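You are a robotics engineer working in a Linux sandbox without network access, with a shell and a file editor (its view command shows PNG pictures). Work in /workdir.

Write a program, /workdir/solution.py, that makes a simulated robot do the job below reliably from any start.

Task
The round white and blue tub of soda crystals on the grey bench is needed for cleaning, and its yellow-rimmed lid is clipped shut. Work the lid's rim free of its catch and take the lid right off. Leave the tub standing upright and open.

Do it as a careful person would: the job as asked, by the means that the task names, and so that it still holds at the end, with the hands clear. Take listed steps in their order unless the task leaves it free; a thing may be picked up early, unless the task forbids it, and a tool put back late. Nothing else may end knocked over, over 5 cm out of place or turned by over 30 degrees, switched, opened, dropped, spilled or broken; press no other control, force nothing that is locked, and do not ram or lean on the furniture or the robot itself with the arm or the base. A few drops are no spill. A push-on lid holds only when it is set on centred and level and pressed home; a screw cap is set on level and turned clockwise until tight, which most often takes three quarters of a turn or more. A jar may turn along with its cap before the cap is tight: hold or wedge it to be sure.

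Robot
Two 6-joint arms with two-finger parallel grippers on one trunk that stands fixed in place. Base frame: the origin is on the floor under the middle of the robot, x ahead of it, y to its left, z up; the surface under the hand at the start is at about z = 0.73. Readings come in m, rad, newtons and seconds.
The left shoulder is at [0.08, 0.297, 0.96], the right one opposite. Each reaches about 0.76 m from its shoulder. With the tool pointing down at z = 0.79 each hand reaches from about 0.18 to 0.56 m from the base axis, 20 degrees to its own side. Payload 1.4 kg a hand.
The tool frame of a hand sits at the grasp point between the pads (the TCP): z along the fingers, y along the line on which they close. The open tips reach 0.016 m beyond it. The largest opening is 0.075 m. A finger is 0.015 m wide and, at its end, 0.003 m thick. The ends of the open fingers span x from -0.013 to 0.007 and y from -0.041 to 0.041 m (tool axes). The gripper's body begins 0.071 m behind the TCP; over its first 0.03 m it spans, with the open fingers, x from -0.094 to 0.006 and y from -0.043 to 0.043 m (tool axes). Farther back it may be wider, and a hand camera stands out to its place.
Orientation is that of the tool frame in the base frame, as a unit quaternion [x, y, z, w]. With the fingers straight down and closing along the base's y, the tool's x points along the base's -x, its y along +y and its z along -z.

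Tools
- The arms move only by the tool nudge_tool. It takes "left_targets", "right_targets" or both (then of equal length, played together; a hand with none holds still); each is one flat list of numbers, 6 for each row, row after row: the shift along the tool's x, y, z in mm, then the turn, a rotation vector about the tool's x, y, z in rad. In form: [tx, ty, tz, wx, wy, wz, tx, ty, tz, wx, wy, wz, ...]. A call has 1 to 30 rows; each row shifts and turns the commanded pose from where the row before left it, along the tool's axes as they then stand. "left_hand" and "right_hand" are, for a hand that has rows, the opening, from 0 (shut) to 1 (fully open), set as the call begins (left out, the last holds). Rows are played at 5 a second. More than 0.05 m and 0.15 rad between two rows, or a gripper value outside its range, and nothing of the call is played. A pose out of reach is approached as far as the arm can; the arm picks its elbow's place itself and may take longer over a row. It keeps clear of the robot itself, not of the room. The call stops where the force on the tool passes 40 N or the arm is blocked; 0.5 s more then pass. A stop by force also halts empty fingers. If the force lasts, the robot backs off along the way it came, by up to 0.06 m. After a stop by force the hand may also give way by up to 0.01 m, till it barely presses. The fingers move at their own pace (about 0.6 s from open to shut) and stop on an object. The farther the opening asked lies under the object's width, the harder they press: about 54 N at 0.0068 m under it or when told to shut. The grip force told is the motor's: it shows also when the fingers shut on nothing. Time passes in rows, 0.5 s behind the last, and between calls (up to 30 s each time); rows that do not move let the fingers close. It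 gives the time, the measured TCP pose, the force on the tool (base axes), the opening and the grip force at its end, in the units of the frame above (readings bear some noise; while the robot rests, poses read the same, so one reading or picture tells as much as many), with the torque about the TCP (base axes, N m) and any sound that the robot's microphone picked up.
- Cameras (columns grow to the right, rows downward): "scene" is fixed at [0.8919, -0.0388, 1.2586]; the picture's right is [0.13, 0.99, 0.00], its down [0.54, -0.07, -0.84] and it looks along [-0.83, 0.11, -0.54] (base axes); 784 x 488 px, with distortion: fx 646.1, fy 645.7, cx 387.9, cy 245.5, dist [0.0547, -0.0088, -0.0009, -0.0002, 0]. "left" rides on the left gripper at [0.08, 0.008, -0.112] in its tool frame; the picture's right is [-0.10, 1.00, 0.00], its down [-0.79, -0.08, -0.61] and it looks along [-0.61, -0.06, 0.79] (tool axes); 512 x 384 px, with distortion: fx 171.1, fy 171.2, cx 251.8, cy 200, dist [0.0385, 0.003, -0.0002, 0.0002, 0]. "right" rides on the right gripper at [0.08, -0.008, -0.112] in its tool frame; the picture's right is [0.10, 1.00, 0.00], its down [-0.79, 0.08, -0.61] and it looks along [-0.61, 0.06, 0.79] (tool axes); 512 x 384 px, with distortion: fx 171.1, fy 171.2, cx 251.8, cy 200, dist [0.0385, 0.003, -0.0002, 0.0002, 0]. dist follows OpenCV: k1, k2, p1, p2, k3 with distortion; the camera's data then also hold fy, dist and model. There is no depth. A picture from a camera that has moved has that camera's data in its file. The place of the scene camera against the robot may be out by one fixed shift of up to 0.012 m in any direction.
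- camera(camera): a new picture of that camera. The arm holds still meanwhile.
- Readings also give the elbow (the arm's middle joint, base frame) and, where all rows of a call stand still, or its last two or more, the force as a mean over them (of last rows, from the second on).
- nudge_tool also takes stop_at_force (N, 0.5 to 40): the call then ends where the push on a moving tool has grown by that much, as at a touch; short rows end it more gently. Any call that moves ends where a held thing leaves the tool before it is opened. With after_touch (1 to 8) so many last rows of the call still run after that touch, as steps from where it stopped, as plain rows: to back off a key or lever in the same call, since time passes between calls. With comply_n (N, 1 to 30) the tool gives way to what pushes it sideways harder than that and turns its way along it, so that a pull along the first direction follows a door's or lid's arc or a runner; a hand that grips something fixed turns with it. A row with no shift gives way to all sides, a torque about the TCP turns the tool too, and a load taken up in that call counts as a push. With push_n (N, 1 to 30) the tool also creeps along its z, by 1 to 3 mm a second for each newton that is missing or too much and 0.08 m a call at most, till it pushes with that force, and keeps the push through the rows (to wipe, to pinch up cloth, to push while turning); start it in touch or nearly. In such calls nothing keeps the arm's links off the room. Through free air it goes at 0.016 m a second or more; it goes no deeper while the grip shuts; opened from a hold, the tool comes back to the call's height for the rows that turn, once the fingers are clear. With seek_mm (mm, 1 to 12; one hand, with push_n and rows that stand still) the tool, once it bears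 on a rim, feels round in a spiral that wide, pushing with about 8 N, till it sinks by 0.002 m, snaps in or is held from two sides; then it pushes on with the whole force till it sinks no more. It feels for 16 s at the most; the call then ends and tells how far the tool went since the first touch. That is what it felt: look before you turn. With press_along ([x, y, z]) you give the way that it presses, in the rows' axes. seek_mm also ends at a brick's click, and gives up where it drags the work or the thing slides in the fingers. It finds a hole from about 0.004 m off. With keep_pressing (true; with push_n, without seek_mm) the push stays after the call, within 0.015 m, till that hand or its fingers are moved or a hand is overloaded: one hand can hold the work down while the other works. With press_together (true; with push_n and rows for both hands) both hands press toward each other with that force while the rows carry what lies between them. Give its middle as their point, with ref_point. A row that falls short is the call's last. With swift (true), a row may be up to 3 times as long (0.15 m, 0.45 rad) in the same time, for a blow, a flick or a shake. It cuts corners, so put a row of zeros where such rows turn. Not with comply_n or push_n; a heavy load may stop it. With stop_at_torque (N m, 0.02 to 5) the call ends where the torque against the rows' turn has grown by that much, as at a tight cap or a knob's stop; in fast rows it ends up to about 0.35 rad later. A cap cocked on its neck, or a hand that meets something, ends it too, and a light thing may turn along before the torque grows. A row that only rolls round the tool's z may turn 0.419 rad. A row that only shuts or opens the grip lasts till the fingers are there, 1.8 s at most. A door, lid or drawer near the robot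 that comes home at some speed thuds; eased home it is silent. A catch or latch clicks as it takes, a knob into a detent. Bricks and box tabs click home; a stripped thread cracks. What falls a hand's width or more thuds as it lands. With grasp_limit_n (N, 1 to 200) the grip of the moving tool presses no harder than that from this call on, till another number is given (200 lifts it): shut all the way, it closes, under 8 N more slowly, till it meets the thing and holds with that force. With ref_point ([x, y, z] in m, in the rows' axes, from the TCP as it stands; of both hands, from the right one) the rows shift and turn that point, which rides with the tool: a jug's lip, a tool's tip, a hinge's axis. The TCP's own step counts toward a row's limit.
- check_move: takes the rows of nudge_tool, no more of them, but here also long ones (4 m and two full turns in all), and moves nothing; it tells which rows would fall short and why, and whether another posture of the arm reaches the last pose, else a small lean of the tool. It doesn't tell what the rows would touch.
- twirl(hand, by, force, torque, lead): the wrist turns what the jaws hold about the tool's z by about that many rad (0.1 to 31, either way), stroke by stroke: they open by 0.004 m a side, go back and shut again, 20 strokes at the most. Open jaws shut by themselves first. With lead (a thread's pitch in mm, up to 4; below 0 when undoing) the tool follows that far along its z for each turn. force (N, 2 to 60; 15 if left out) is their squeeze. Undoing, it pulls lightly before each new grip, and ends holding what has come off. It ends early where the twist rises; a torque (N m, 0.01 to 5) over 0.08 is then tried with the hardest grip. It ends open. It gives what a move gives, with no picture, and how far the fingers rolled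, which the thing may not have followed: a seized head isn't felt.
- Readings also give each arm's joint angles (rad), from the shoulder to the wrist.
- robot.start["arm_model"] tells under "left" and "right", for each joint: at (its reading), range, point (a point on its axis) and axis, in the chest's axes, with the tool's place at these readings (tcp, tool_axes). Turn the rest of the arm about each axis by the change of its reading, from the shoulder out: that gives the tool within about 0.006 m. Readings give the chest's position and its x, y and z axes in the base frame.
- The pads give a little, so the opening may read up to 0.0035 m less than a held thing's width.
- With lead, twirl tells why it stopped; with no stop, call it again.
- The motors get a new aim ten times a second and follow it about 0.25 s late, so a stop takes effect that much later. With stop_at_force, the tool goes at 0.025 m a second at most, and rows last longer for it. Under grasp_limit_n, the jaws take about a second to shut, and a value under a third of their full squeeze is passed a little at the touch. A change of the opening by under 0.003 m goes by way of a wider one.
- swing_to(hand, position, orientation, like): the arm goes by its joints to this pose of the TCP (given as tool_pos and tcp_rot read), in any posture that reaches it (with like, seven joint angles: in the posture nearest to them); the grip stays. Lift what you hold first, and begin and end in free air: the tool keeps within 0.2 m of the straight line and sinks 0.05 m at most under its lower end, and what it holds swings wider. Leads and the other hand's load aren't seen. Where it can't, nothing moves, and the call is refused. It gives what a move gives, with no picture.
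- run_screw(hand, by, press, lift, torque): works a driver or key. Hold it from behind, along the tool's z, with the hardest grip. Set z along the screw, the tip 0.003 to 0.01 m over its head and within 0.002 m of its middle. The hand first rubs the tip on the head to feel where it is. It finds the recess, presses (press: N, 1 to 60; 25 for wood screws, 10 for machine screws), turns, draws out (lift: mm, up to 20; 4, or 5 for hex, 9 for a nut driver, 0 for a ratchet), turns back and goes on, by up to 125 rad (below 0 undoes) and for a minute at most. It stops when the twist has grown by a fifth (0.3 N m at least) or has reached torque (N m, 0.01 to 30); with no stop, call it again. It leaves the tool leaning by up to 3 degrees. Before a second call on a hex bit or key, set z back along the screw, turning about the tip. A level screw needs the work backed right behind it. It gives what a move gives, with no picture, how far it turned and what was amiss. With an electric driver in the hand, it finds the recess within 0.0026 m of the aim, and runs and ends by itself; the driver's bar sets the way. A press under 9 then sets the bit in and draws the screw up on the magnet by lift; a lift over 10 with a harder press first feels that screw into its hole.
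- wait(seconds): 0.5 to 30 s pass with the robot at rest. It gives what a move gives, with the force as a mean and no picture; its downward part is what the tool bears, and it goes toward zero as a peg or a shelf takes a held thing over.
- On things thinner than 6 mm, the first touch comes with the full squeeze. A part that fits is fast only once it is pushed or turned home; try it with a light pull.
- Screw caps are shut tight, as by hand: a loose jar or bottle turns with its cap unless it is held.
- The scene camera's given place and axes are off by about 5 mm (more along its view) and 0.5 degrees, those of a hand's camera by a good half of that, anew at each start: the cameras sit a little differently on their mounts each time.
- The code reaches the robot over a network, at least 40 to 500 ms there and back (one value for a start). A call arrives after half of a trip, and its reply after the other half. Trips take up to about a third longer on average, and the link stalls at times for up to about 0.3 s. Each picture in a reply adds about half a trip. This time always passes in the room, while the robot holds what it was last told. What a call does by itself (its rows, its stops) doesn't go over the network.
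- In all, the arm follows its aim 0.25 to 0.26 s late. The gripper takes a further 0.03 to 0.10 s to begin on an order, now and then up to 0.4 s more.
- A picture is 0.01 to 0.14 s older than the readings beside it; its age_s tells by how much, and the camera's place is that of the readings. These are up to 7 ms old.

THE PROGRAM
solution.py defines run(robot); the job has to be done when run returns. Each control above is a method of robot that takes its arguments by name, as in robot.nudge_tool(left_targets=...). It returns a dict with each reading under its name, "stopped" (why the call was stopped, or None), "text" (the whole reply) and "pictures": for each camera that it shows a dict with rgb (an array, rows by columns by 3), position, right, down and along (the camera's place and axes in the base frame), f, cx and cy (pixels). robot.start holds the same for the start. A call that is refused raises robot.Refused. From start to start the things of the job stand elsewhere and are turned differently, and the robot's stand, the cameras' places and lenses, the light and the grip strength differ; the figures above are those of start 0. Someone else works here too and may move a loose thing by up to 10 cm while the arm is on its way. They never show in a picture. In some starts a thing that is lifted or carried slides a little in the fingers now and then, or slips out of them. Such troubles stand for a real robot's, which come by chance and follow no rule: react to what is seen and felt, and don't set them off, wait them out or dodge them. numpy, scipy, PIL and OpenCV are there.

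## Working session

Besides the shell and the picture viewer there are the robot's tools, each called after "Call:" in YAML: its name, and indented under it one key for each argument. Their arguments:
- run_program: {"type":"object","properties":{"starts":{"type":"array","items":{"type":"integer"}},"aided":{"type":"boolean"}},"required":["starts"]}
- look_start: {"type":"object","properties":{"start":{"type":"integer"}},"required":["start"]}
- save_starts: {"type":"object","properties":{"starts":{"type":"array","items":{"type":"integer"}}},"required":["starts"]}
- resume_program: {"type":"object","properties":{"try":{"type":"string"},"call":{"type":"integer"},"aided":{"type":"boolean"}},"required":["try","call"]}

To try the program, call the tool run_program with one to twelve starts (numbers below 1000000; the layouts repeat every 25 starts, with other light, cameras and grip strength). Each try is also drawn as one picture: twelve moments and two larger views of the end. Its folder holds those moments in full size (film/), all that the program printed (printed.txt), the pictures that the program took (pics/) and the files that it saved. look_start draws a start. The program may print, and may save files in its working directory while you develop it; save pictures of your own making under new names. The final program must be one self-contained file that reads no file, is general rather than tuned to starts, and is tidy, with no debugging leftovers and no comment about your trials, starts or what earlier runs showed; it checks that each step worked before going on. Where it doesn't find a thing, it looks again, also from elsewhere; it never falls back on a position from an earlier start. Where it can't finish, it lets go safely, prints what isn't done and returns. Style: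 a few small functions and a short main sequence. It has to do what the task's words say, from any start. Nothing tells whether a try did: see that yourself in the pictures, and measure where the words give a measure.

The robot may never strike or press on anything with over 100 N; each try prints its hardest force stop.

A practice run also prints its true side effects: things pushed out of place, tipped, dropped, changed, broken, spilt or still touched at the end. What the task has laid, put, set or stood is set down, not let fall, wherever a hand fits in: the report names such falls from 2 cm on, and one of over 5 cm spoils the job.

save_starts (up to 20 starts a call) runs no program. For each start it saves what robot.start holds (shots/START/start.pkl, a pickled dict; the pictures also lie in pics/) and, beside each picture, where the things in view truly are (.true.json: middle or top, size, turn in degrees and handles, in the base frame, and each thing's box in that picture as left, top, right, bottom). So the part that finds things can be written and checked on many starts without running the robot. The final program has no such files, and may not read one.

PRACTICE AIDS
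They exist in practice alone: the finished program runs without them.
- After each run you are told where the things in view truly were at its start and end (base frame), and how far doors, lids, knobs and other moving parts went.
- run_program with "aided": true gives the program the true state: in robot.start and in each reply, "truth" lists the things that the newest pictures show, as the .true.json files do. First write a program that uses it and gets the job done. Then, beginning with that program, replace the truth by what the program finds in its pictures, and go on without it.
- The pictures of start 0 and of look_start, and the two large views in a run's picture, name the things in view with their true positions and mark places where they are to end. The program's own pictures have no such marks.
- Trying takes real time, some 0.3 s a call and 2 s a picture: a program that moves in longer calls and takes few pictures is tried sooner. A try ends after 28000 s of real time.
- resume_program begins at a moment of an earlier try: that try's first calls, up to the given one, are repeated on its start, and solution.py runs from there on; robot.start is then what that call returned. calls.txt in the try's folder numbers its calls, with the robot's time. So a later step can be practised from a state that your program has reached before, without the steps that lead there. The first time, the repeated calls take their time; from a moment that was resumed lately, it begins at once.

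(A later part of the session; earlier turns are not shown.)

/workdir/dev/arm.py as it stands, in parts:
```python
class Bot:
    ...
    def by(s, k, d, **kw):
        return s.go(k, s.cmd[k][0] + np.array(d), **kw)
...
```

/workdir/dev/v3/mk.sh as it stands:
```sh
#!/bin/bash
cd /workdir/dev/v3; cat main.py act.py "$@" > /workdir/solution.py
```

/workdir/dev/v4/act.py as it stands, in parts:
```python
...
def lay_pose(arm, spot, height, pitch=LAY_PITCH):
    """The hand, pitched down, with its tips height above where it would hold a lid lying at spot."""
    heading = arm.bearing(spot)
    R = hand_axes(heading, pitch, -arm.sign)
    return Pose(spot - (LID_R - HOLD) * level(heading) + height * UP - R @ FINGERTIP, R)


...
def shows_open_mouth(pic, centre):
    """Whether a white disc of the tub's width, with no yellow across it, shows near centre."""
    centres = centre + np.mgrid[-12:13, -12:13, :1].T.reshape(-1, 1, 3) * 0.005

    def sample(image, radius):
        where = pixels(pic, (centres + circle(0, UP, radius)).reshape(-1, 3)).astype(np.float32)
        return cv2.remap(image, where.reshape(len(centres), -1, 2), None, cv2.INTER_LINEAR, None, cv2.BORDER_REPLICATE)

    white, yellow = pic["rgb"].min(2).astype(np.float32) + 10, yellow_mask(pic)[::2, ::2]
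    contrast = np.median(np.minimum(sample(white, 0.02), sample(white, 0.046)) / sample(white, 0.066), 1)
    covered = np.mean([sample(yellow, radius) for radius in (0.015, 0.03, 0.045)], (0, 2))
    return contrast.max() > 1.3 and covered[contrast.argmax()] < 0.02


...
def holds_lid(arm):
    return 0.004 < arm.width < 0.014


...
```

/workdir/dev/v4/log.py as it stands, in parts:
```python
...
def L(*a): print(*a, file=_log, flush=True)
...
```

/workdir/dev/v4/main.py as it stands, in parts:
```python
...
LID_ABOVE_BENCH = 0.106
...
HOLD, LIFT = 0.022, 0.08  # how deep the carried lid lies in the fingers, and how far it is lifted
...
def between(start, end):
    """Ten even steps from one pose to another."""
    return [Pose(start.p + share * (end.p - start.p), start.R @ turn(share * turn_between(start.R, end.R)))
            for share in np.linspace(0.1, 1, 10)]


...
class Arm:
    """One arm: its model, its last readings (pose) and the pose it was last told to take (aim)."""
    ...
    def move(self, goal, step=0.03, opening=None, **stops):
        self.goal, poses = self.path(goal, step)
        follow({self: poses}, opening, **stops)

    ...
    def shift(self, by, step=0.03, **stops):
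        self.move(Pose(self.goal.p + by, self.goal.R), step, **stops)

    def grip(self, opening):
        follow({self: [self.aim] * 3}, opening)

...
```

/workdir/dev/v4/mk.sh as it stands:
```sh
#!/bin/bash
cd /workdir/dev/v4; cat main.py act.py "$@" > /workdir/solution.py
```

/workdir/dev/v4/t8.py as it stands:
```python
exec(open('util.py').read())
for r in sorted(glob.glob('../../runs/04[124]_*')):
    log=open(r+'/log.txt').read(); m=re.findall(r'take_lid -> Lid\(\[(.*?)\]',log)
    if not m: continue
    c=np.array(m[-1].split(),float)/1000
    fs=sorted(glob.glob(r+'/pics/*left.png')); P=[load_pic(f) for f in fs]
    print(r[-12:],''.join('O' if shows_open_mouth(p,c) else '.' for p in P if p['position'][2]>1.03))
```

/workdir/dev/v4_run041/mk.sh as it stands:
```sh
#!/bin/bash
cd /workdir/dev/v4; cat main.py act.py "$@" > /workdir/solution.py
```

```bash
cd /workdir/dev/v4; sed -i 's/for radius in (0.015, 0.03, 0.045)\]/for radius in (0.02, 0.035, 0.051)]/' act.py; python3 t8.py | tr '\n' ' '; cat > x6.py <<'E'


_shift = Arm.shift; _drops = [0]
def _dshift(arm, by, *a, **k):
    _shift(arm, by, *a, **k)
    if abs(by[2] - LIFT) < 1e-9 and not _drops[0]:
        _drops[0] = 1; arm.grip(0.4); arm.grip(0.0); L('  DROPPED')
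Arm.shift = _dshift
E
./mk.sh log.py x6.py
```

```text
041_start400 ..OO 041_start409 ..OO 041_start413 ..OO 041_start414 ...OO 041_start415 ..OO 041_start417 ..OO 041_start419 ..OO 041_start422 ..OO 041_start423 ..OO 042_start502 O.OO 042_start510 ..OO 042_start512 ..OO 042_start520 ..OO 042_start524 ..OO 044_start420 ...OOO 044_start501 ..OO 044_start513 ..OO 044_start522 ...OO 044_start537 ..OO 044_start545 ..OOO 
```

Call:
run_program:
  starts: [605,609,615]
  aided: true

```text
start 605: the program ran to its end; ended at 132 s after 97 calls; force stops 0; side effects: none; picture: runs/045_start605/film.png
truly, at the start (base frame, m): soda crystals tub middle [0.576, -0.045, 0.784], turned -54.0 degrees; light switch middle [0.405, -0.412, 0.782], turned to 60.0 degrees (shut 0.0, open 60.0); aluminium blank middle [0.537, -0.328, 0.771], turned -135.0 degrees; vice switch middle [0.356, -0.462, 0.782], turned to 0.0 degrees (shut 0.0, open 60.0); main switch middle [0.455, -0.467, 0.795], turned to 90.0 degrees (shut 0.0, open 90.0); aluminium blank middle [0.597, -0.268, 0.771], turned -135.0 degrees; lid middle [0.576, -0.045, 0.836], turned -54.0 degrees; blank rack middle [0.585, -0.316, 0.741], turned -135.0 degrees; program switch middle [0.303, -0.515, 0.782], turned to 0.0 degrees (shut 0.0, open 60.0); aluminium blank middle [0.633, -0.304, 0.771], turned -135.0 degrees; table button middle [0.253, -0.567, 0.775], slid to -0.0 (shut 0.0, open 0.004); reset button middle [0.221, -0.598, 0.775], slid to -0.0 (shut 0.0, open 0.004)
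truly, at the end (base frame, m): soda crystals tub middle [0.578, -0.047, 0.784], turned -55.0 degrees; vice switch middle [0.356, -0.462, 0.782], turned to 0.0 degrees (shut 0.0, open 60.0); light switch middle [0.405, -0.412, 0.782], turned to 60.0 degrees (shut 0.0, open 60.0); program switch middle [0.303, -0.515, 0.782], turned to 0.0 degrees (shut 0.0, open 60.0); main switch middle [0.455, -0.467, 0.795], turned to 90.0 degrees (shut 0.0, open 90.0); table button middle [0.253, -0.567, 0.775], slid to -0.0 (shut 0.0, open 0.004); lid middle [0.432, -0.13, 0.735], turned -16.0 degrees; reset button middle [0.221, -0.598, 0.775], slid to -0.0 (shut 0.0, open 0.004); aluminium blank middle [0.537, -0.328, 0.771], turned -135.0 degrees; stop button middle [0.189, -0.63, 0.775], slid to -0.0 (shut 0.0, open 0.004); emergency stop middle [0.211, -0.708, 0.807], slid to 0.0 (shut 0.0, open 0.008); start button middle [0.157, -0.662, 0.775], slid to -0.0 (shut 0.0, open 0.004); blank rack middle [0.585, -0.316, 0.741], turned -135.0 degrees; aluminium blank middle [0.597, -0.268, 0.771], turned -135.0 degrees; aluminium blank middle [0.633, -0.304, 0.771], turned -135.0 degrees
truly, parts that move: light switch turns from 0 (shut) to 60 (open) degrees: 60 at the start, 60 to 60 on the way, 60 at the end; vice switch turns from 0 (shut) to 60 (open) degrees: 0 at the start, 0 to 0 on the way, 0 at the end; main switch turns from 0 (shut) to 90 (open) degrees: 90 at the start, 90 to 90 on the way, 90 at the end; program switch turns from 0 (shut) to 60 (open) degrees: 0 at the start, 0 to 0 on the way, 0 at the end; table button slides from 0 (shut) to 4 (open) mm: -0 at the start, -0 to -0 on the way, -0 at the end; reset button slides from 0 (shut) to 4 (open) mm: -0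 at the start, -0 to -0 on the way, -0 at the end; stop button slides from 0 (shut) to 4 (open) mm: -0 at the start, -0 to -0 on the way, -0 at the end; emergency stop slides from 0 (shut) to 8 (open) mm: 0 at the start, 0 to 0 on the way, 0 at the end
The tub stands open; its lid lies on the bench.

start 609: the program ran to its end; ended at 133 s after 99 calls; force stops 0; side effects: none; picture: runs/045_start609/film.png
truly, at the start (base frame, m): soda crystals tub middle [0.588, 0.024, 0.784], turned -69.0 degrees; lid middle [0.588, 0.024, 0.836], turned -69.0 degrees; light switch middle [0.405, -0.412, 0.782], turned to 60.0 degrees (shut 0.0, open 60.0); vice switch middle [0.356, -0.462, 0.782], turned to 0.0 degrees (shut 0.0, open 60.0); aluminium blank middle [0.576, -0.367, 0.771], turned -135.0 degrees; main switch middle [0.455, -0.467, 0.795], turned to 90.0 degrees (shut 0.0, open 90.0); aluminium blank middle [0.636, -0.307, 0.771], turned -135.0 degrees; program switch middle [0.303, -0.515, 0.782], turned to 0.0 degrees (shut 0.0, open 60.0)
truly, at the end (base frame, m): soda crystals tub middle [0.593, 0.017, 0.784], turned -69.0 degrees; vice switch middle [0.356, -0.462, 0.782], turned to 0.0 degrees (shut 0.0, open 60.0); light switch middle [0.405, -0.412, 0.782], turned to 60.0 degrees (shut 0.0, open 60.0); program switch middle [0.303, -0.515, 0.782], turned to 0.0 degrees (shut 0.0, open 60.0); main switch middle [0.455, -0.467, 0.795], turned to 90.0 degrees (shut 0.0, open 90.0); table button middle [0.253, -0.567, 0.775], slid to -0.0 (shut 0.0, open 0.004); lid middle [0.478, -0.095, 0.735], turned -29.0 degrees; reset button middle [0.221, -0.598, 0.775], slid to -0.0 (shut 0.0, open 0.004); stop button middle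 [0.189, -0.63, 0.775], slid to -0.0 (shut 0.0, open 0.004); aluminium blank middle [0.576, -0.367, 0.771], turned -135.0 degrees; emergency stop middle [0.211, -0.708, 0.807], slid to 0.0 (shut 0.0, open 0.008); start button middle [0.157, -0.662, 0.775], slid to -0.0 (shut 0.0, open 0.004); aluminium blank middle [0.636, -0.307, 0.771], turned -135.0 degrees; blank rack middle [0.624, -0.355, 0.741], turned -135.0 degrees; aluminium blank middle [0.671, -0.343, 0.771], turned -135.0 degrees
truly, parts that move: light switch turns from 0 (shut) to 60 (open) degrees: 60 at the start, 60 to 60 on the way, 60 at the end; vice switch turns from 0 (shut) to 60 (open) degrees: 0 at the start, 0 to 0 on the way, 0 at the end; main switch turns from 0 (shut) to 90 (open) degrees: 90 at the start, 90 to 90 on the way, 90 at the end; program switch turns from 0 (shut) to 60 (open) degrees: 0 at the start, 0 to 0 on the way, 0 at the end; table button slides from 0 (shut) to 4 (open) mm: -0 at the start, -0 to -0 on the way, -0 at the end; reset button slides from 0 (shut) to 4 (open) mm: -0 at the start, -0 to -0 on the way, -0 at the end; stop button slides from 0 (shut) to 4 (open) mm: -0 at the start, -0 to -0 on the way, -0 at the end; emergency stop slides from 0 (shut) to 8 (open) mm: 0 at the start, 0 to 0 on the way, 0 at the end
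The tub stands open; its lid lies on the bench.

start 615: the program ran to its end; ended at 125 s after 78 calls; force stops 0; side effects: soda tub/cap is still touched; picture: runs/045_start615/film.png
truly, at the start (base frame, m): soda crystals tub middle [0.523, 0.088, 0.784], turned -148.0 degrees; lid middle [0.523, 0.088, 0.836], turned -148.0 degrees; aluminium blank middle [0.495, -0.297, 0.771], turned -135.0 degrees; aluminium blank middle [0.555, -0.237, 0.771], turned -135.0 degrees; light switch middle [0.441, -0.377, 0.782], turned to 60.0 degrees (shut 0.0, open 60.0); blank rack middle [0.542, -0.285, 0.741], turned -135.0 degrees; vice switch middle [0.391, -0.426, 0.782], turned to 0.0 degrees (shut 0.0, open 60.0); aluminium blank middle [0.59, -0.272, 0.771], turned -135.0 degrees
truly, at the end (base frame, m): soda crystals tub middle [0.518, 0.062, 0.784], turned -122.0 degrees; lid middle [0.341, 0.289, 0.993], turned 167.0 degrees; program switch middle [0.338, -0.48, 0.782], turned to 0.0 degrees (shut 0.0, open 60.0); vice switch middle [0.391, -0.426, 0.782], turned to 0.0 degrees (shut 0.0, open 60.0); light switch middle [0.441, -0.377, 0.782], turned to 60.0 degrees (shut 0.0, open 60.0); table button middle [0.288, -0.531, 0.775], slid to -0.0 (shut 0.0, open 0.004); main switch middle [0.491, -0.431, 0.795], turned to 90.0 degrees (shut 0.0, open 90.0); reset button middle [0.256, -0.563, 0.775], slid to -0.0 (shut 0.0, open 0.004); stop button middle [0.225, -0.595, 0.775], slid to -0.0 (shut 0.0, open 0.004); aluminium blank middle [0.495, -0.297, 0.771], turned -135.0 degrees; emergency stop middle [0.246, -0.673, 0.807], slid to 0.0 (shut 0.0, open 0.008); start button middle [0.193, -0.627, 0.775], slid to -0.0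 (shut 0.0, open 0.004); blank rack middle [0.542, -0.285, 0.741], turned -135.0 degrees; aluminium blank middle [0.555, -0.237, 0.771], turned -135.0 degrees; aluminium blank middle [0.59, -0.272, 0.771], turned -135.0 degrees
truly, parts that move: light switch turns from 0 (shut) to 60 (open) degrees: 60 at the start, 60 to 60 on the way, 60 at the end; vice switch turns from 0 (shut) to 60 (open) degrees: 0 at the start, 0 to 0 on the way, 0 at the end; program switch turns from 0 (shut) to 60 (open) degrees: 0 at the start, 0 to 0 on the way, 0 at the end; table button slides from 0 (shut) to 4 (open) mm: -0 at the start, -0 to -0 on the way, -0 at the end; main switch turns from 0 (shut) to 90 (open) degrees: 90 at the start, 90 to 90 on the way, 90 at the end; reset button slides from 0 (shut) to 4 (open) mm: -0 at the start, -0 to -0 on the way, -0 at the end; stop button slides from 0 (shut) to 4 (open) mm: -0 at the start, -0 to -0 on the way, -0 at the end; emergency stop slides from 0 (shut) to 8 (open) mm: 0 at the start, 0 to 0 on the way, 0 at the end
The lid slipped out of the fingers.
Not done: no lid is seen on the tub
```

```bash
cd /workdir; grep -v check runs/045_start615/log.txt | cut -c1-170 | sed -n '/pinch_st/,$p' | head -60
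```

```text
  pinch_stance -> St(in -65 sl -11 p 0 c 0 -1)
34 t=56.1 l 18 rows [515.4 208.4 895.5] F [-3.6, -1.7, 2.8] w 0.0339 0.0 q [-0.18  1.    1.76 -1.16  0.08  1.57]
35 camera left tub [0.521, 0.087, 0.784] y-150 t0 lid [0.521, 0.087, 0.837] y-150 t0
  find_lid -> Lid([514.2  94.4 835.9] [ 0.002 -0.001] 0.72)
36 t=57.9 l 4 rows [484.2 188.1 835.7] F [1.3, 1.1, 2.0] w 0.0339 0.0 q [-0.14  1.15  1.85 -1.43  0.11  1.59]
37 camera left tub [0.521, 0.087, 0.784] y-150 t0 lid [0.521, 0.087, 0.837] y-150 t0
  geo gap 31.3 below 0.3 slant 8 lead -0.00 pitch -0.1 az -68 score 0.97
38 t=60.6 l 5 rows [490.7 165.7 836.6] F [-0.2, 0.5, -2.4] w 0.0339 0.0 q [-0.09  1.13  1.84 -1.36  0.16  1.54]
39 camera left tub [0.521, 0.087, 0.784] y-150 t0 lid [0.521, 0.087, 0.837] y-150 t0
  geo gap 8.4 below 0.9 slant 11 lead -0.01 pitch 0.8 az -65 score 0.97
  close_in -> Lid([514.3  91.9 837.9] [-0.007  0.005] 0.97)
40 t=63.1 l 4 rows [497.1 156.3 839. ] F [-0.5, 2.7, 0.5] w 0.0339 0.1 q [-0.06  1.16  1.8  -1.44  0.19  1.6 ]
41 t=64.7 l 3 rows [497.2 155.6 837.4] F [0.4, 2.5, 2.0] w 0.0084 55.7 q [-0.06  1.16  1.8  -1.43  0.2   1.59]
42 t=66.6 l 6 rows [495.9 153.1 855.6] F [0.4, 0.9, -1.6] w 0.0084 56.3 q [-0.06  1.1   1.85 -1.4   0.2   1.6 ]
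43 t=68.5 l 6 rows [490.3 177.4 855.6] F [0.9, -1.7, -0.5] w 0.0084 55.8 q [-0.11  1.09  1.86 -1.42  0.14  1.6 ]
44 t=70.1 l 5 rows [489.1 176.6 841.6] F [-2.9, -0.4, 2.8] w 0.0084 56.3 q [-0.11  1.15  1.83 -1.47  0.14  1.63]
45 camera left tub [0.522, 0.085, 0.784] y-150 t0 lid [0.513, 0.104, 0.842] y-151 t0
  geo gap 1.3 below -0.2 slant 8 lead 0.01 pitch -0.8 az -68 score 0.78
46 t=72.2 l 3 rows [488.8 176.2 839.4] F [-2.2, 0.3, 1.7] w 0.0333 0.0 q [-0.11  1.15  1.83 -1.45  0.14  1.61]
47 t=73.9 l 5 rows [495.  155.9 837.4] F [-1.5, 0.0, 2.0] w 0.0333 0.0 q [-0.06  1.16  1.81 -1.42  0.19  1.6 ]
48 t=75.3 l 3 rows [497.2 155.9 840. ] F [0.8, 1.1, 0.3] w 0.0084 56.1 q [-0.06  1.16  1.8  -1.44  0.19  1.63]
49 camera left tub [0.522, 0.085, 0.784] y-151 t0 lid [0.514, 0.103, 0.841] y-152 t1
  geo gap 2.6 below -0.3 slant 10 lead -0.11 pitch 5.6 az -67 score 0.86
50 t=79.0 l 11 rows [495.7 157.4 917.5] F [3.5, -0.5, -4.4] w 0.008 56.2 q [-0.07  0.89  1.91 -1.26  0.19  1.6 ]
51 t=80.8 l 3 rows [495.3 156.9 917.2] F [0.5, -0.6, 0.0] w 0.0301 0.1 q [-0.07  0.89  1.91 -1.27  0.19  1.6 ]
52 t=82.3 l 3 rows [495.6 156.9 917.6] F [1.1, -0.3, -0.6] w 0.0046 56.3 q [-0.07  0.89  1.91 -1.27  0.19  1.6 ]
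  DROPPED
  take_lid -> Lid([514.3  91.9 837.9] [-0.007  0.005] 0.97)
53 t=85.3 l 12 rows [421.3 -46.3 927.3] F [3.8, -0.4, -1.8] w 0.0032 56.2 q [ 0.64  0.68  2.4  -1.52  1.46  1.57]
  lay_lid -> None
54 t=89.6 l 18 rows [ 432.2  132.9 1010.2] F [-3.6, 1.5, -4.2] w 0.0032 56.0 q [ 0.42  0.55  0.98  1.4   1.57 -0.  ]
55 camera left tub [0.518, 0.062, 0.784] y-122 t0 lid [0.458, 0.182, 0.995] y157 t166
56 t=91.0 l 2 rows [ 387.   151.3 1005.1] F [5.7, -1.6, 2.0] w 0.0032 55.9 q [ 0.43  0.35  1.29  1.32  1.57 -0.  ]
57 camera left tub [0.518, 0.062, 0.784] y-122 t0 lid [0.414, 0.203, 0.99] y157 t168
  tub_stands_open -> False
58 t=92.7 l 4 rows [ 323.9  234.1 1007.6] F [3.1, -1.2, 2.2] w 0.0032 56.1 q [ 0.25  0.01  1.69  1.27  1.57 -0.  ]
59 t=93.6 r 1 rows [ 307.2 -403.9 1003.3] F [-4.0, 0.9, -1.6] w 0.0 43.0 q [-0.4   0.01  1.71  1.26  1.56  0.  ]
60 camera scene tub [0.518, 0.062, 0.784] y-122 t0 lid [0.341, 0.289, 0.993] y167 t168
  find_lid -> None
61 t=96.1 l 6 rows [ 444.4  123.9 1004.5] F [-8.5, 3.8, -4.5] w 0.0032 56.0 q [0.43 0.55 1.   1.32 1.57 0.  ]
62 camera left tub [0.518, 0.062, 0.784] y-122 t0 lid [0.472, 0.175, 0.99] y157 t163
  find_lid -> None
63 t=98.3 l 6 rows [ 322.4  233.4 1008.1] F [5.3, -1.5, 2.5] w 0.0032 56.0 q [0.25 0.01 1.69 1.27 1.57 0.  ]
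64 t=101.2 r 11 rows [ 442.3 -123.5 1002.2] F [-5.9, -5.0, -3.9] w 0.0 42.4 q [0.43 0.55 1.03 1.31 1.57 0.  ]
65 camera right tub [0.518, 0.062, 0.784] y-122 t0 lid [0.339, 0.289, 0.993] y167 t168
  find_lid -> None
66 t=104.3 r 11 rows [ 310.9 -402.8 1006.7] F [4.2, -0.9, 2.4] w 0.0 42.9 q [-0.39  0.    1.7   1.26  1.57  0.01]
67 t=106.4 l 7 rows [ 367.1   42.3 1000.8] F [-6.1, 4.8, -3.3] w 0.0032 56.1 q [0.7  0.55 1.02 1.4  1.56 0.  ]
68 camera left tub [0.518, 0.062, 0.784] y-122 t0 lid [0.407, 0.085, 0.985] y142 t168
  find_lid -> None
69 t=108.9 l 7 rows [ 322.8  234.2 1004.7] F [6.3, -2.6, 3.4] w 0.0032 56.2 q [0.25 0.01 1.7  1.26 1.58 0.  ]
70 t=112.2 r 13 rows [ 366.8  -42.1 1003.2] F [-2.7, -3.0, -2.4] w 0.0 43.1 q [ 0.7   0.55  1.02  1.4   1.56 -0.  ]
71 camera right tub [0.518, 0.062, 0.784] y-122 t0 lid [0.339, 0.289, 0.99] y167 t168
  find_lid -> None
72 t=115.9 r 13 rows [ 305.3 -406.3 1008.6] F [3.4, -0.5, -0.1] w 0.0 42.9 q [-0.41 -0.01  1.7   1.27  1.57  0.  ]
73 t=117.8 l 6 rows [ 468.3  196.  1001.9] F [-6.7, 2.5, -3.0] w 0.0032 55.7 q [ 0.25  0.56  1.01  1.32  1.57 -0.  ]
74 camera left tub [0.518, 0.062, 0.784] y-122 t0 lid [0.486, 0.252, 0.987] y167 t163
  find_lid -> None
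75 t=120.1 l 6 rows [ 324.8  232.3 1008.3] F [5.8, 0.3, 4.1] w 0.0032 56.1 q [ 0.25  0.02  1.68  1.27  1.57 -0.  ]
76 t=122.3 r 8 rows [ 477.5 -263.9 1003.4] F [-9.8, -1.1, -5.0] w 0.0 43.0 q [ 0.08  0.54  1.03  1.31  1.57 -0.  ]
```

View /workdir/runs/045_start615/film.png

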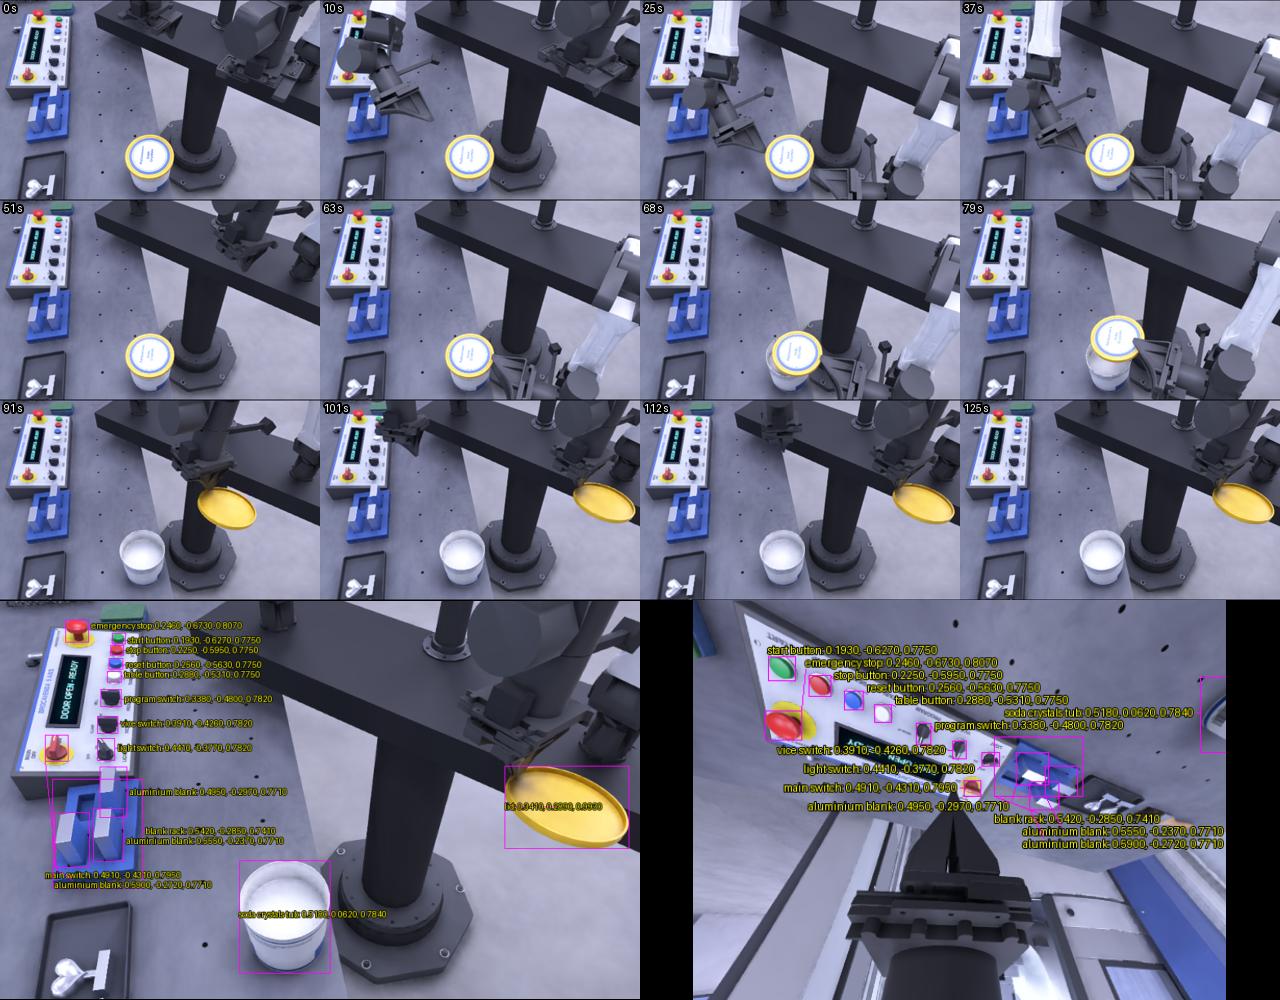

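```bash
cd /workdir/dev/v4; sed -i 's/return 0.004 < arm.width < 0.014/return 0.001 < arm.width < 0.016/' act.py; cat > x7.py <<'E'


_move = Arm.move; _drops = [0]; _lay = lay_lid
def lay_lid(arm, spot):
    if not _drops[0]:
        _drops[0] = 1
        goal = lay_pose(arm, spot, LID_ABOVE_BENCH + LIFT, 0)
        arm.move(between(arm.goal, goal)[5], 0.02); arm.grip(1.0); arm.shift(-0.03 * arm.goal.R[:, 2]); arm.grip(0.0); L('  DROPPED')
    _lay(arm, spot)
E
./mk.sh log.py x6.py
```

```text
(no output)
```

Call:
run_program:
  starts: [615]
  aided: true

```text
start 615: the program ran to its end; ended at 222 s after 145 calls; force stops 0; side effects: blank rack was pushed out of place; soda tub was pushed out of place; picture: runs/046_start615/film.png
truly, at the start (base frame, m): soda crystals tub middle [0.523, 0.088, 0.784], turned -148.0 degrees; lid middle [0.523, 0.088, 0.836], turned -148.0 degrees; aluminium blank middle [0.495, -0.297, 0.771], turned -135.0 degrees; aluminium blank middle [0.555, -0.237, 0.771], turned -135.0 degrees; light switch middle [0.441, -0.377, 0.782], turned to 60.0 degrees (shut 0.0, open 60.0); blank rack middle [0.542, -0.285, 0.741], turned -135.0 degrees; vice switch middle [0.391, -0.426, 0.782], turned to 0.0 degrees (shut 0.0, open 60.0); aluminium blank middle [0.59, -0.272, 0.771], turned -135.0 degrees
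truly, at the end (base frame, m): soda crystals tub middle [0.484, -0.285, 0.784], turned -164.0 degrees; program switch middle [0.338, -0.48, 0.782], turned to 0.0 degrees (shut 0.0, open 60.0); vice switch middle [0.391, -0.426, 0.782], turned to 0.0 degrees (shut 0.0, open 60.0); lid middle [0.488, -0.324, 0.842], turned -172.0 degrees; light switch middle [0.441, -0.377, 0.782], turned to 60.0 degrees (shut 0.0, open 60.0); table button middle [0.288, -0.531, 0.775], slid to -0.0 (shut 0.0, open 0.004); main switch middle [0.491, -0.431, 0.795], turned to 90.0 degrees (shut 0.0, open 90.0); reset button middle [0.256, -0.563, 0.775], slid to -0.0 (shut 0.0, open 0.004); stop button middle [0.225, -0.595, 0.775], slid to -0.0 (shut 0.0, open 0.004); emergency stop middle [0.246, -0.673, 0.807], slid to 0.0 (shut 0.0, open 0.008); start button middle [0.193, -0.627, 0.775], slid to -0.0 (shut 0.0, open 0.004); aluminium blank middle [0.548, -0.34, 0.771], turned -115.0 degrees; aluminium blank middle [0.585, -0.265, 0.771], turned -116.0 degrees; blank rack middle [0.589, -0.314, 0.741], turned -116.0 degrees; aluminium blank middle [0.63, -0.287, 0.771], turned -116.0 degrees
truly, parts that move: light switch turns from 0 (shut) to 60 (open) degrees: 60 at the start, 60 to 60 on the way, 60 at the end; vice switch turns from 0 (shut) to 60 (open) degrees: 0 at the start, 0 to 0 on the way, 0 at the end; program switch turns from 0 (shut) to 60 (open) degrees: 0 at the start, 0 to 0 on the way, 0 at the end; table button slides from 0 (shut) to 4 (open) mm: -0 at the start, -0 to -0 on the way, -0 at the end; main switch turns from 0 (shut) to 90 (open) degrees: 90 at the start, 90 to 90 on the way, 90 at the end; reset button slides from 0 (shut) to 4 (open) mm: -0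 at the start, -0 to -0 on the way, -0 at the end; stop button slides from 0 (shut) to 4 (open) mm: -0 at the start, -0 to -0 on the way, -0 at the end; emergency stop slides from 0 (shut) to 8 (open) mm: 0 at the start, 0 to 0 on the way, 0 at the end
The tub stands open; its lid lies on the bench.
```

```bash
cd /workdir/dev/v4; ./mk.sh log.py x7.py
```

```text
(no output)
```

Call:
run_program:
  starts: [603,619]
  aided: true

```text
start 603: the program ran to its end; ended at 152 s after 114 calls; force stops 0; side effects: none; picture: runs/047_start603/film.png
truly, at the start (base frame, m): soda crystals tub middle [0.578, -0.129, 0.784], turned 122.0 degrees; light switch middle [0.335, -0.412, 0.782], turned to 60.0 degrees (shut 0.0, open 60.0); lid middle [0.578, -0.129, 0.836], turned 122.0 degrees; main switch middle [0.385, -0.467, 0.795], turned to 90.0 degrees (shut 0.0, open 90.0); vice switch middle [0.285, -0.462, 0.782], turned to 0.0 degrees (shut 0.0, open 60.0); aluminium blank middle [0.514, -0.377, 0.771], turned -135.0 degrees; aluminium blank middle [0.575, -0.316, 0.771], turned -135.0 degrees; program switch middle [0.232, -0.515, 0.782], turned to 0.0 degrees (shut 0.0, open 60.0); blank rack middle [0.562, -0.364, 0.741], turned -135.0 degrees; aluminium blank middle [0.61, -0.352, 0.771], turned -135.0 degrees; table button middle [0.182, -0.567, 0.775], slid to -0.0 (shut 0.0, open 0.004)
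truly, at the end (base frame, m): soda crystals tub middle [0.591, -0.153, 0.784], turned 120.0 degrees; light switch middle [0.335, -0.412, 0.782], turned to 60.0 degrees (shut 0.0, open 60.0); vice switch middle [0.285, -0.462, 0.782], turned to 0.0 degrees (shut 0.0, open 60.0); main switch middle [0.385, -0.467, 0.795], turned to 90.0 degrees (shut 0.0, open 90.0); program switch middle [0.232, -0.515, 0.782], turned to 0.0 degrees (shut 0.0, open 60.0); lid middle [0.589, -0.16, 0.84], turned 120.0 degrees; table button middle [0.182, -0.567, 0.775], slid to -0.0 (shut 0.0, open 0.004); aluminium blank middle [0.514, -0.377, 0.771], turned -135.0 degrees; reset button middle [0.15, -0.598, 0.775], slid to -0.0 (shut 0.0, open 0.004); aluminium blank middle [0.575, -0.316, 0.771], turned -135.0 degrees; blank rack middle [0.562, -0.364, 0.741], turned -135.0 degrees; stop button middle [0.118, -0.63, 0.775], slid to -0.0 (shut 0.0, open 0.004); aluminium blank middle [0.61, -0.352, 0.771], turned -135.0 degrees; emergency stop middle [0.14, -0.708, 0.807], slid to 0.0 (shut 0.0, open 0.008); start button middle [0.087, -0.662, 0.775], slid to -0.0 (shut 0.0, open 0.004)
truly, parts that move: light switch turns from 0 (shut) to 60 (open) degrees: 60 at the start, 60 to 60 on the way, 60 at the end; main switch turns from 0 (shut) to 90 (open) degrees: 90 at the start, 90 to 90 on the way, 90 at the end; vice switch turns from 0 (shut) to 60 (open) degrees: 0 at the start, 0 to 0 on the way, 0 at the end; program switch turns from 0 (shut) to 60 (open) degrees: 0 at the start, 0 to 0 on the way, 0 at the end; table button slides from 0 (shut) to 4 (open) mm: -0 at the start, -0 to -0 on the way, -0 at the end; reset button slides from 0 (shut) to 4 (open) mm: -0 at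 the start, -0 to -0 on the way, -0 at the end; stop button slides from 0 (shut) to 4 (open) mm: -0 at the start, -0 to -0 on the way, -0 at the end; emergency stop slides from 0 (shut) to 8 (open) mm: 0 at the start, 0 to 0 on the way, 0 at the end
Not done: the tub is not seen standing open

start 619: the program ran to its end; ended at 96 s after 59 calls; force stops 0; side effects: none; picture: runs/047_start619/film.png
truly, at the start (base frame, m): soda crystals tub middle [0.555, 0.12, 0.784], turned -126.0 degrees; lid middle [0.555, 0.12, 0.836], turned -126.0 degrees; aluminium blank middle [0.449, -0.191, 0.771], turned -135.0 degrees; aluminium blank middle [0.389, -0.251, 0.771], turned -135.0 degrees; blank rack middle [0.437, -0.239, 0.741], turned -135.0 degrees; aluminium blank middle [0.485, -0.227, 0.771], turned -135.0 degrees; milled heart middle [0.606, -0.071, 0.743], turned -138.0 degrees; parts tray middle [0.607, -0.069, 0.739], turned -134.0 degrees; light switch middle [0.335, -0.412, 0.782], turned to 60.0 degrees (shut 0.0, open 60.0); milled heart middle [0.653, -0.024, 0.743], turned -131.0 degrees
truly, at the end (base frame, m): soda crystals tub middle [0.559, 0.113, 0.784], turned -126.0 degrees; light switch middle [0.335, -0.412, 0.782], turned to 60.0 degrees (shut 0.0, open 60.0); vice switch middle [0.285, -0.462, 0.782], turned to 0.0 degrees (shut 0.0, open 60.0); main switch middle [0.385, -0.467, 0.795], turned to 90.0 degrees (shut 0.0, open 90.0); program switch middle [0.232, -0.515, 0.782], turned to 0.0 degrees (shut 0.0, open 60.0); aluminium blank middle [0.389, -0.251, 0.771], turned -135.0 degrees; lid middle [0.609, 0.22, 0.735], turned -136.0 degrees; table button middle [0.182, -0.567, 0.775], slid to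 -0.0 (shut 0.0, open 0.004); blank rack middle [0.437, -0.239, 0.741], turned -135.0 degrees; reset button middle [0.15, -0.598, 0.775], slid to -0.0 (shut 0.0, open 0.004); aluminium blank middle [0.485, -0.227, 0.771], turned -135.0 degrees; aluminium blank middle [0.449, -0.191, 0.771], turned -135.0 degrees; milled heart middle [0.653, -0.024, 0.743], turned -131.0 degrees; stop button middle [0.118, -0.63, 0.775], slid to -0.0 (shut 0.0, open 0.004); milled heart middle [0.606, -0.071, 0.743], turned -138.0 degrees; parts tray middle [0.607, -0.069, 0.739], turned -134.0 degrees
truly, parts that move: light switch turns from 0 (shut) to 60 (open) degrees: 60 at the start, 60 to 60 on the way, 60 at the end; main switch turns from 0 (shut) to 90 (open) degrees: 90 at the start, 90 to 90 on the way, 90 at the end; vice switch turns from 0 (shut) to 60 (open) degrees: 0 at the start, 0 to 0 on the way, 0 at the end; program switch turns from 0 (shut) to 60 (open) degrees: 0 at the start, 0 to 0 on the way, 0 at the end; table button slides from 0 (shut) to 4 (open) mm: -0 at the start, -0 to -0 on the way, -0 at the end; reset button slides from 0 (shut) to 4 (open) mm: -0 at the start, -0 to -0 on the way, -0 at the end; stop button slides from 0 (shut) to 4 (open) mm: -0 at the start, -0 to -0 on the way, -0 at the end
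The lid slipped out of the fingers.
The tub stands open; its lid lies on the bench.
```

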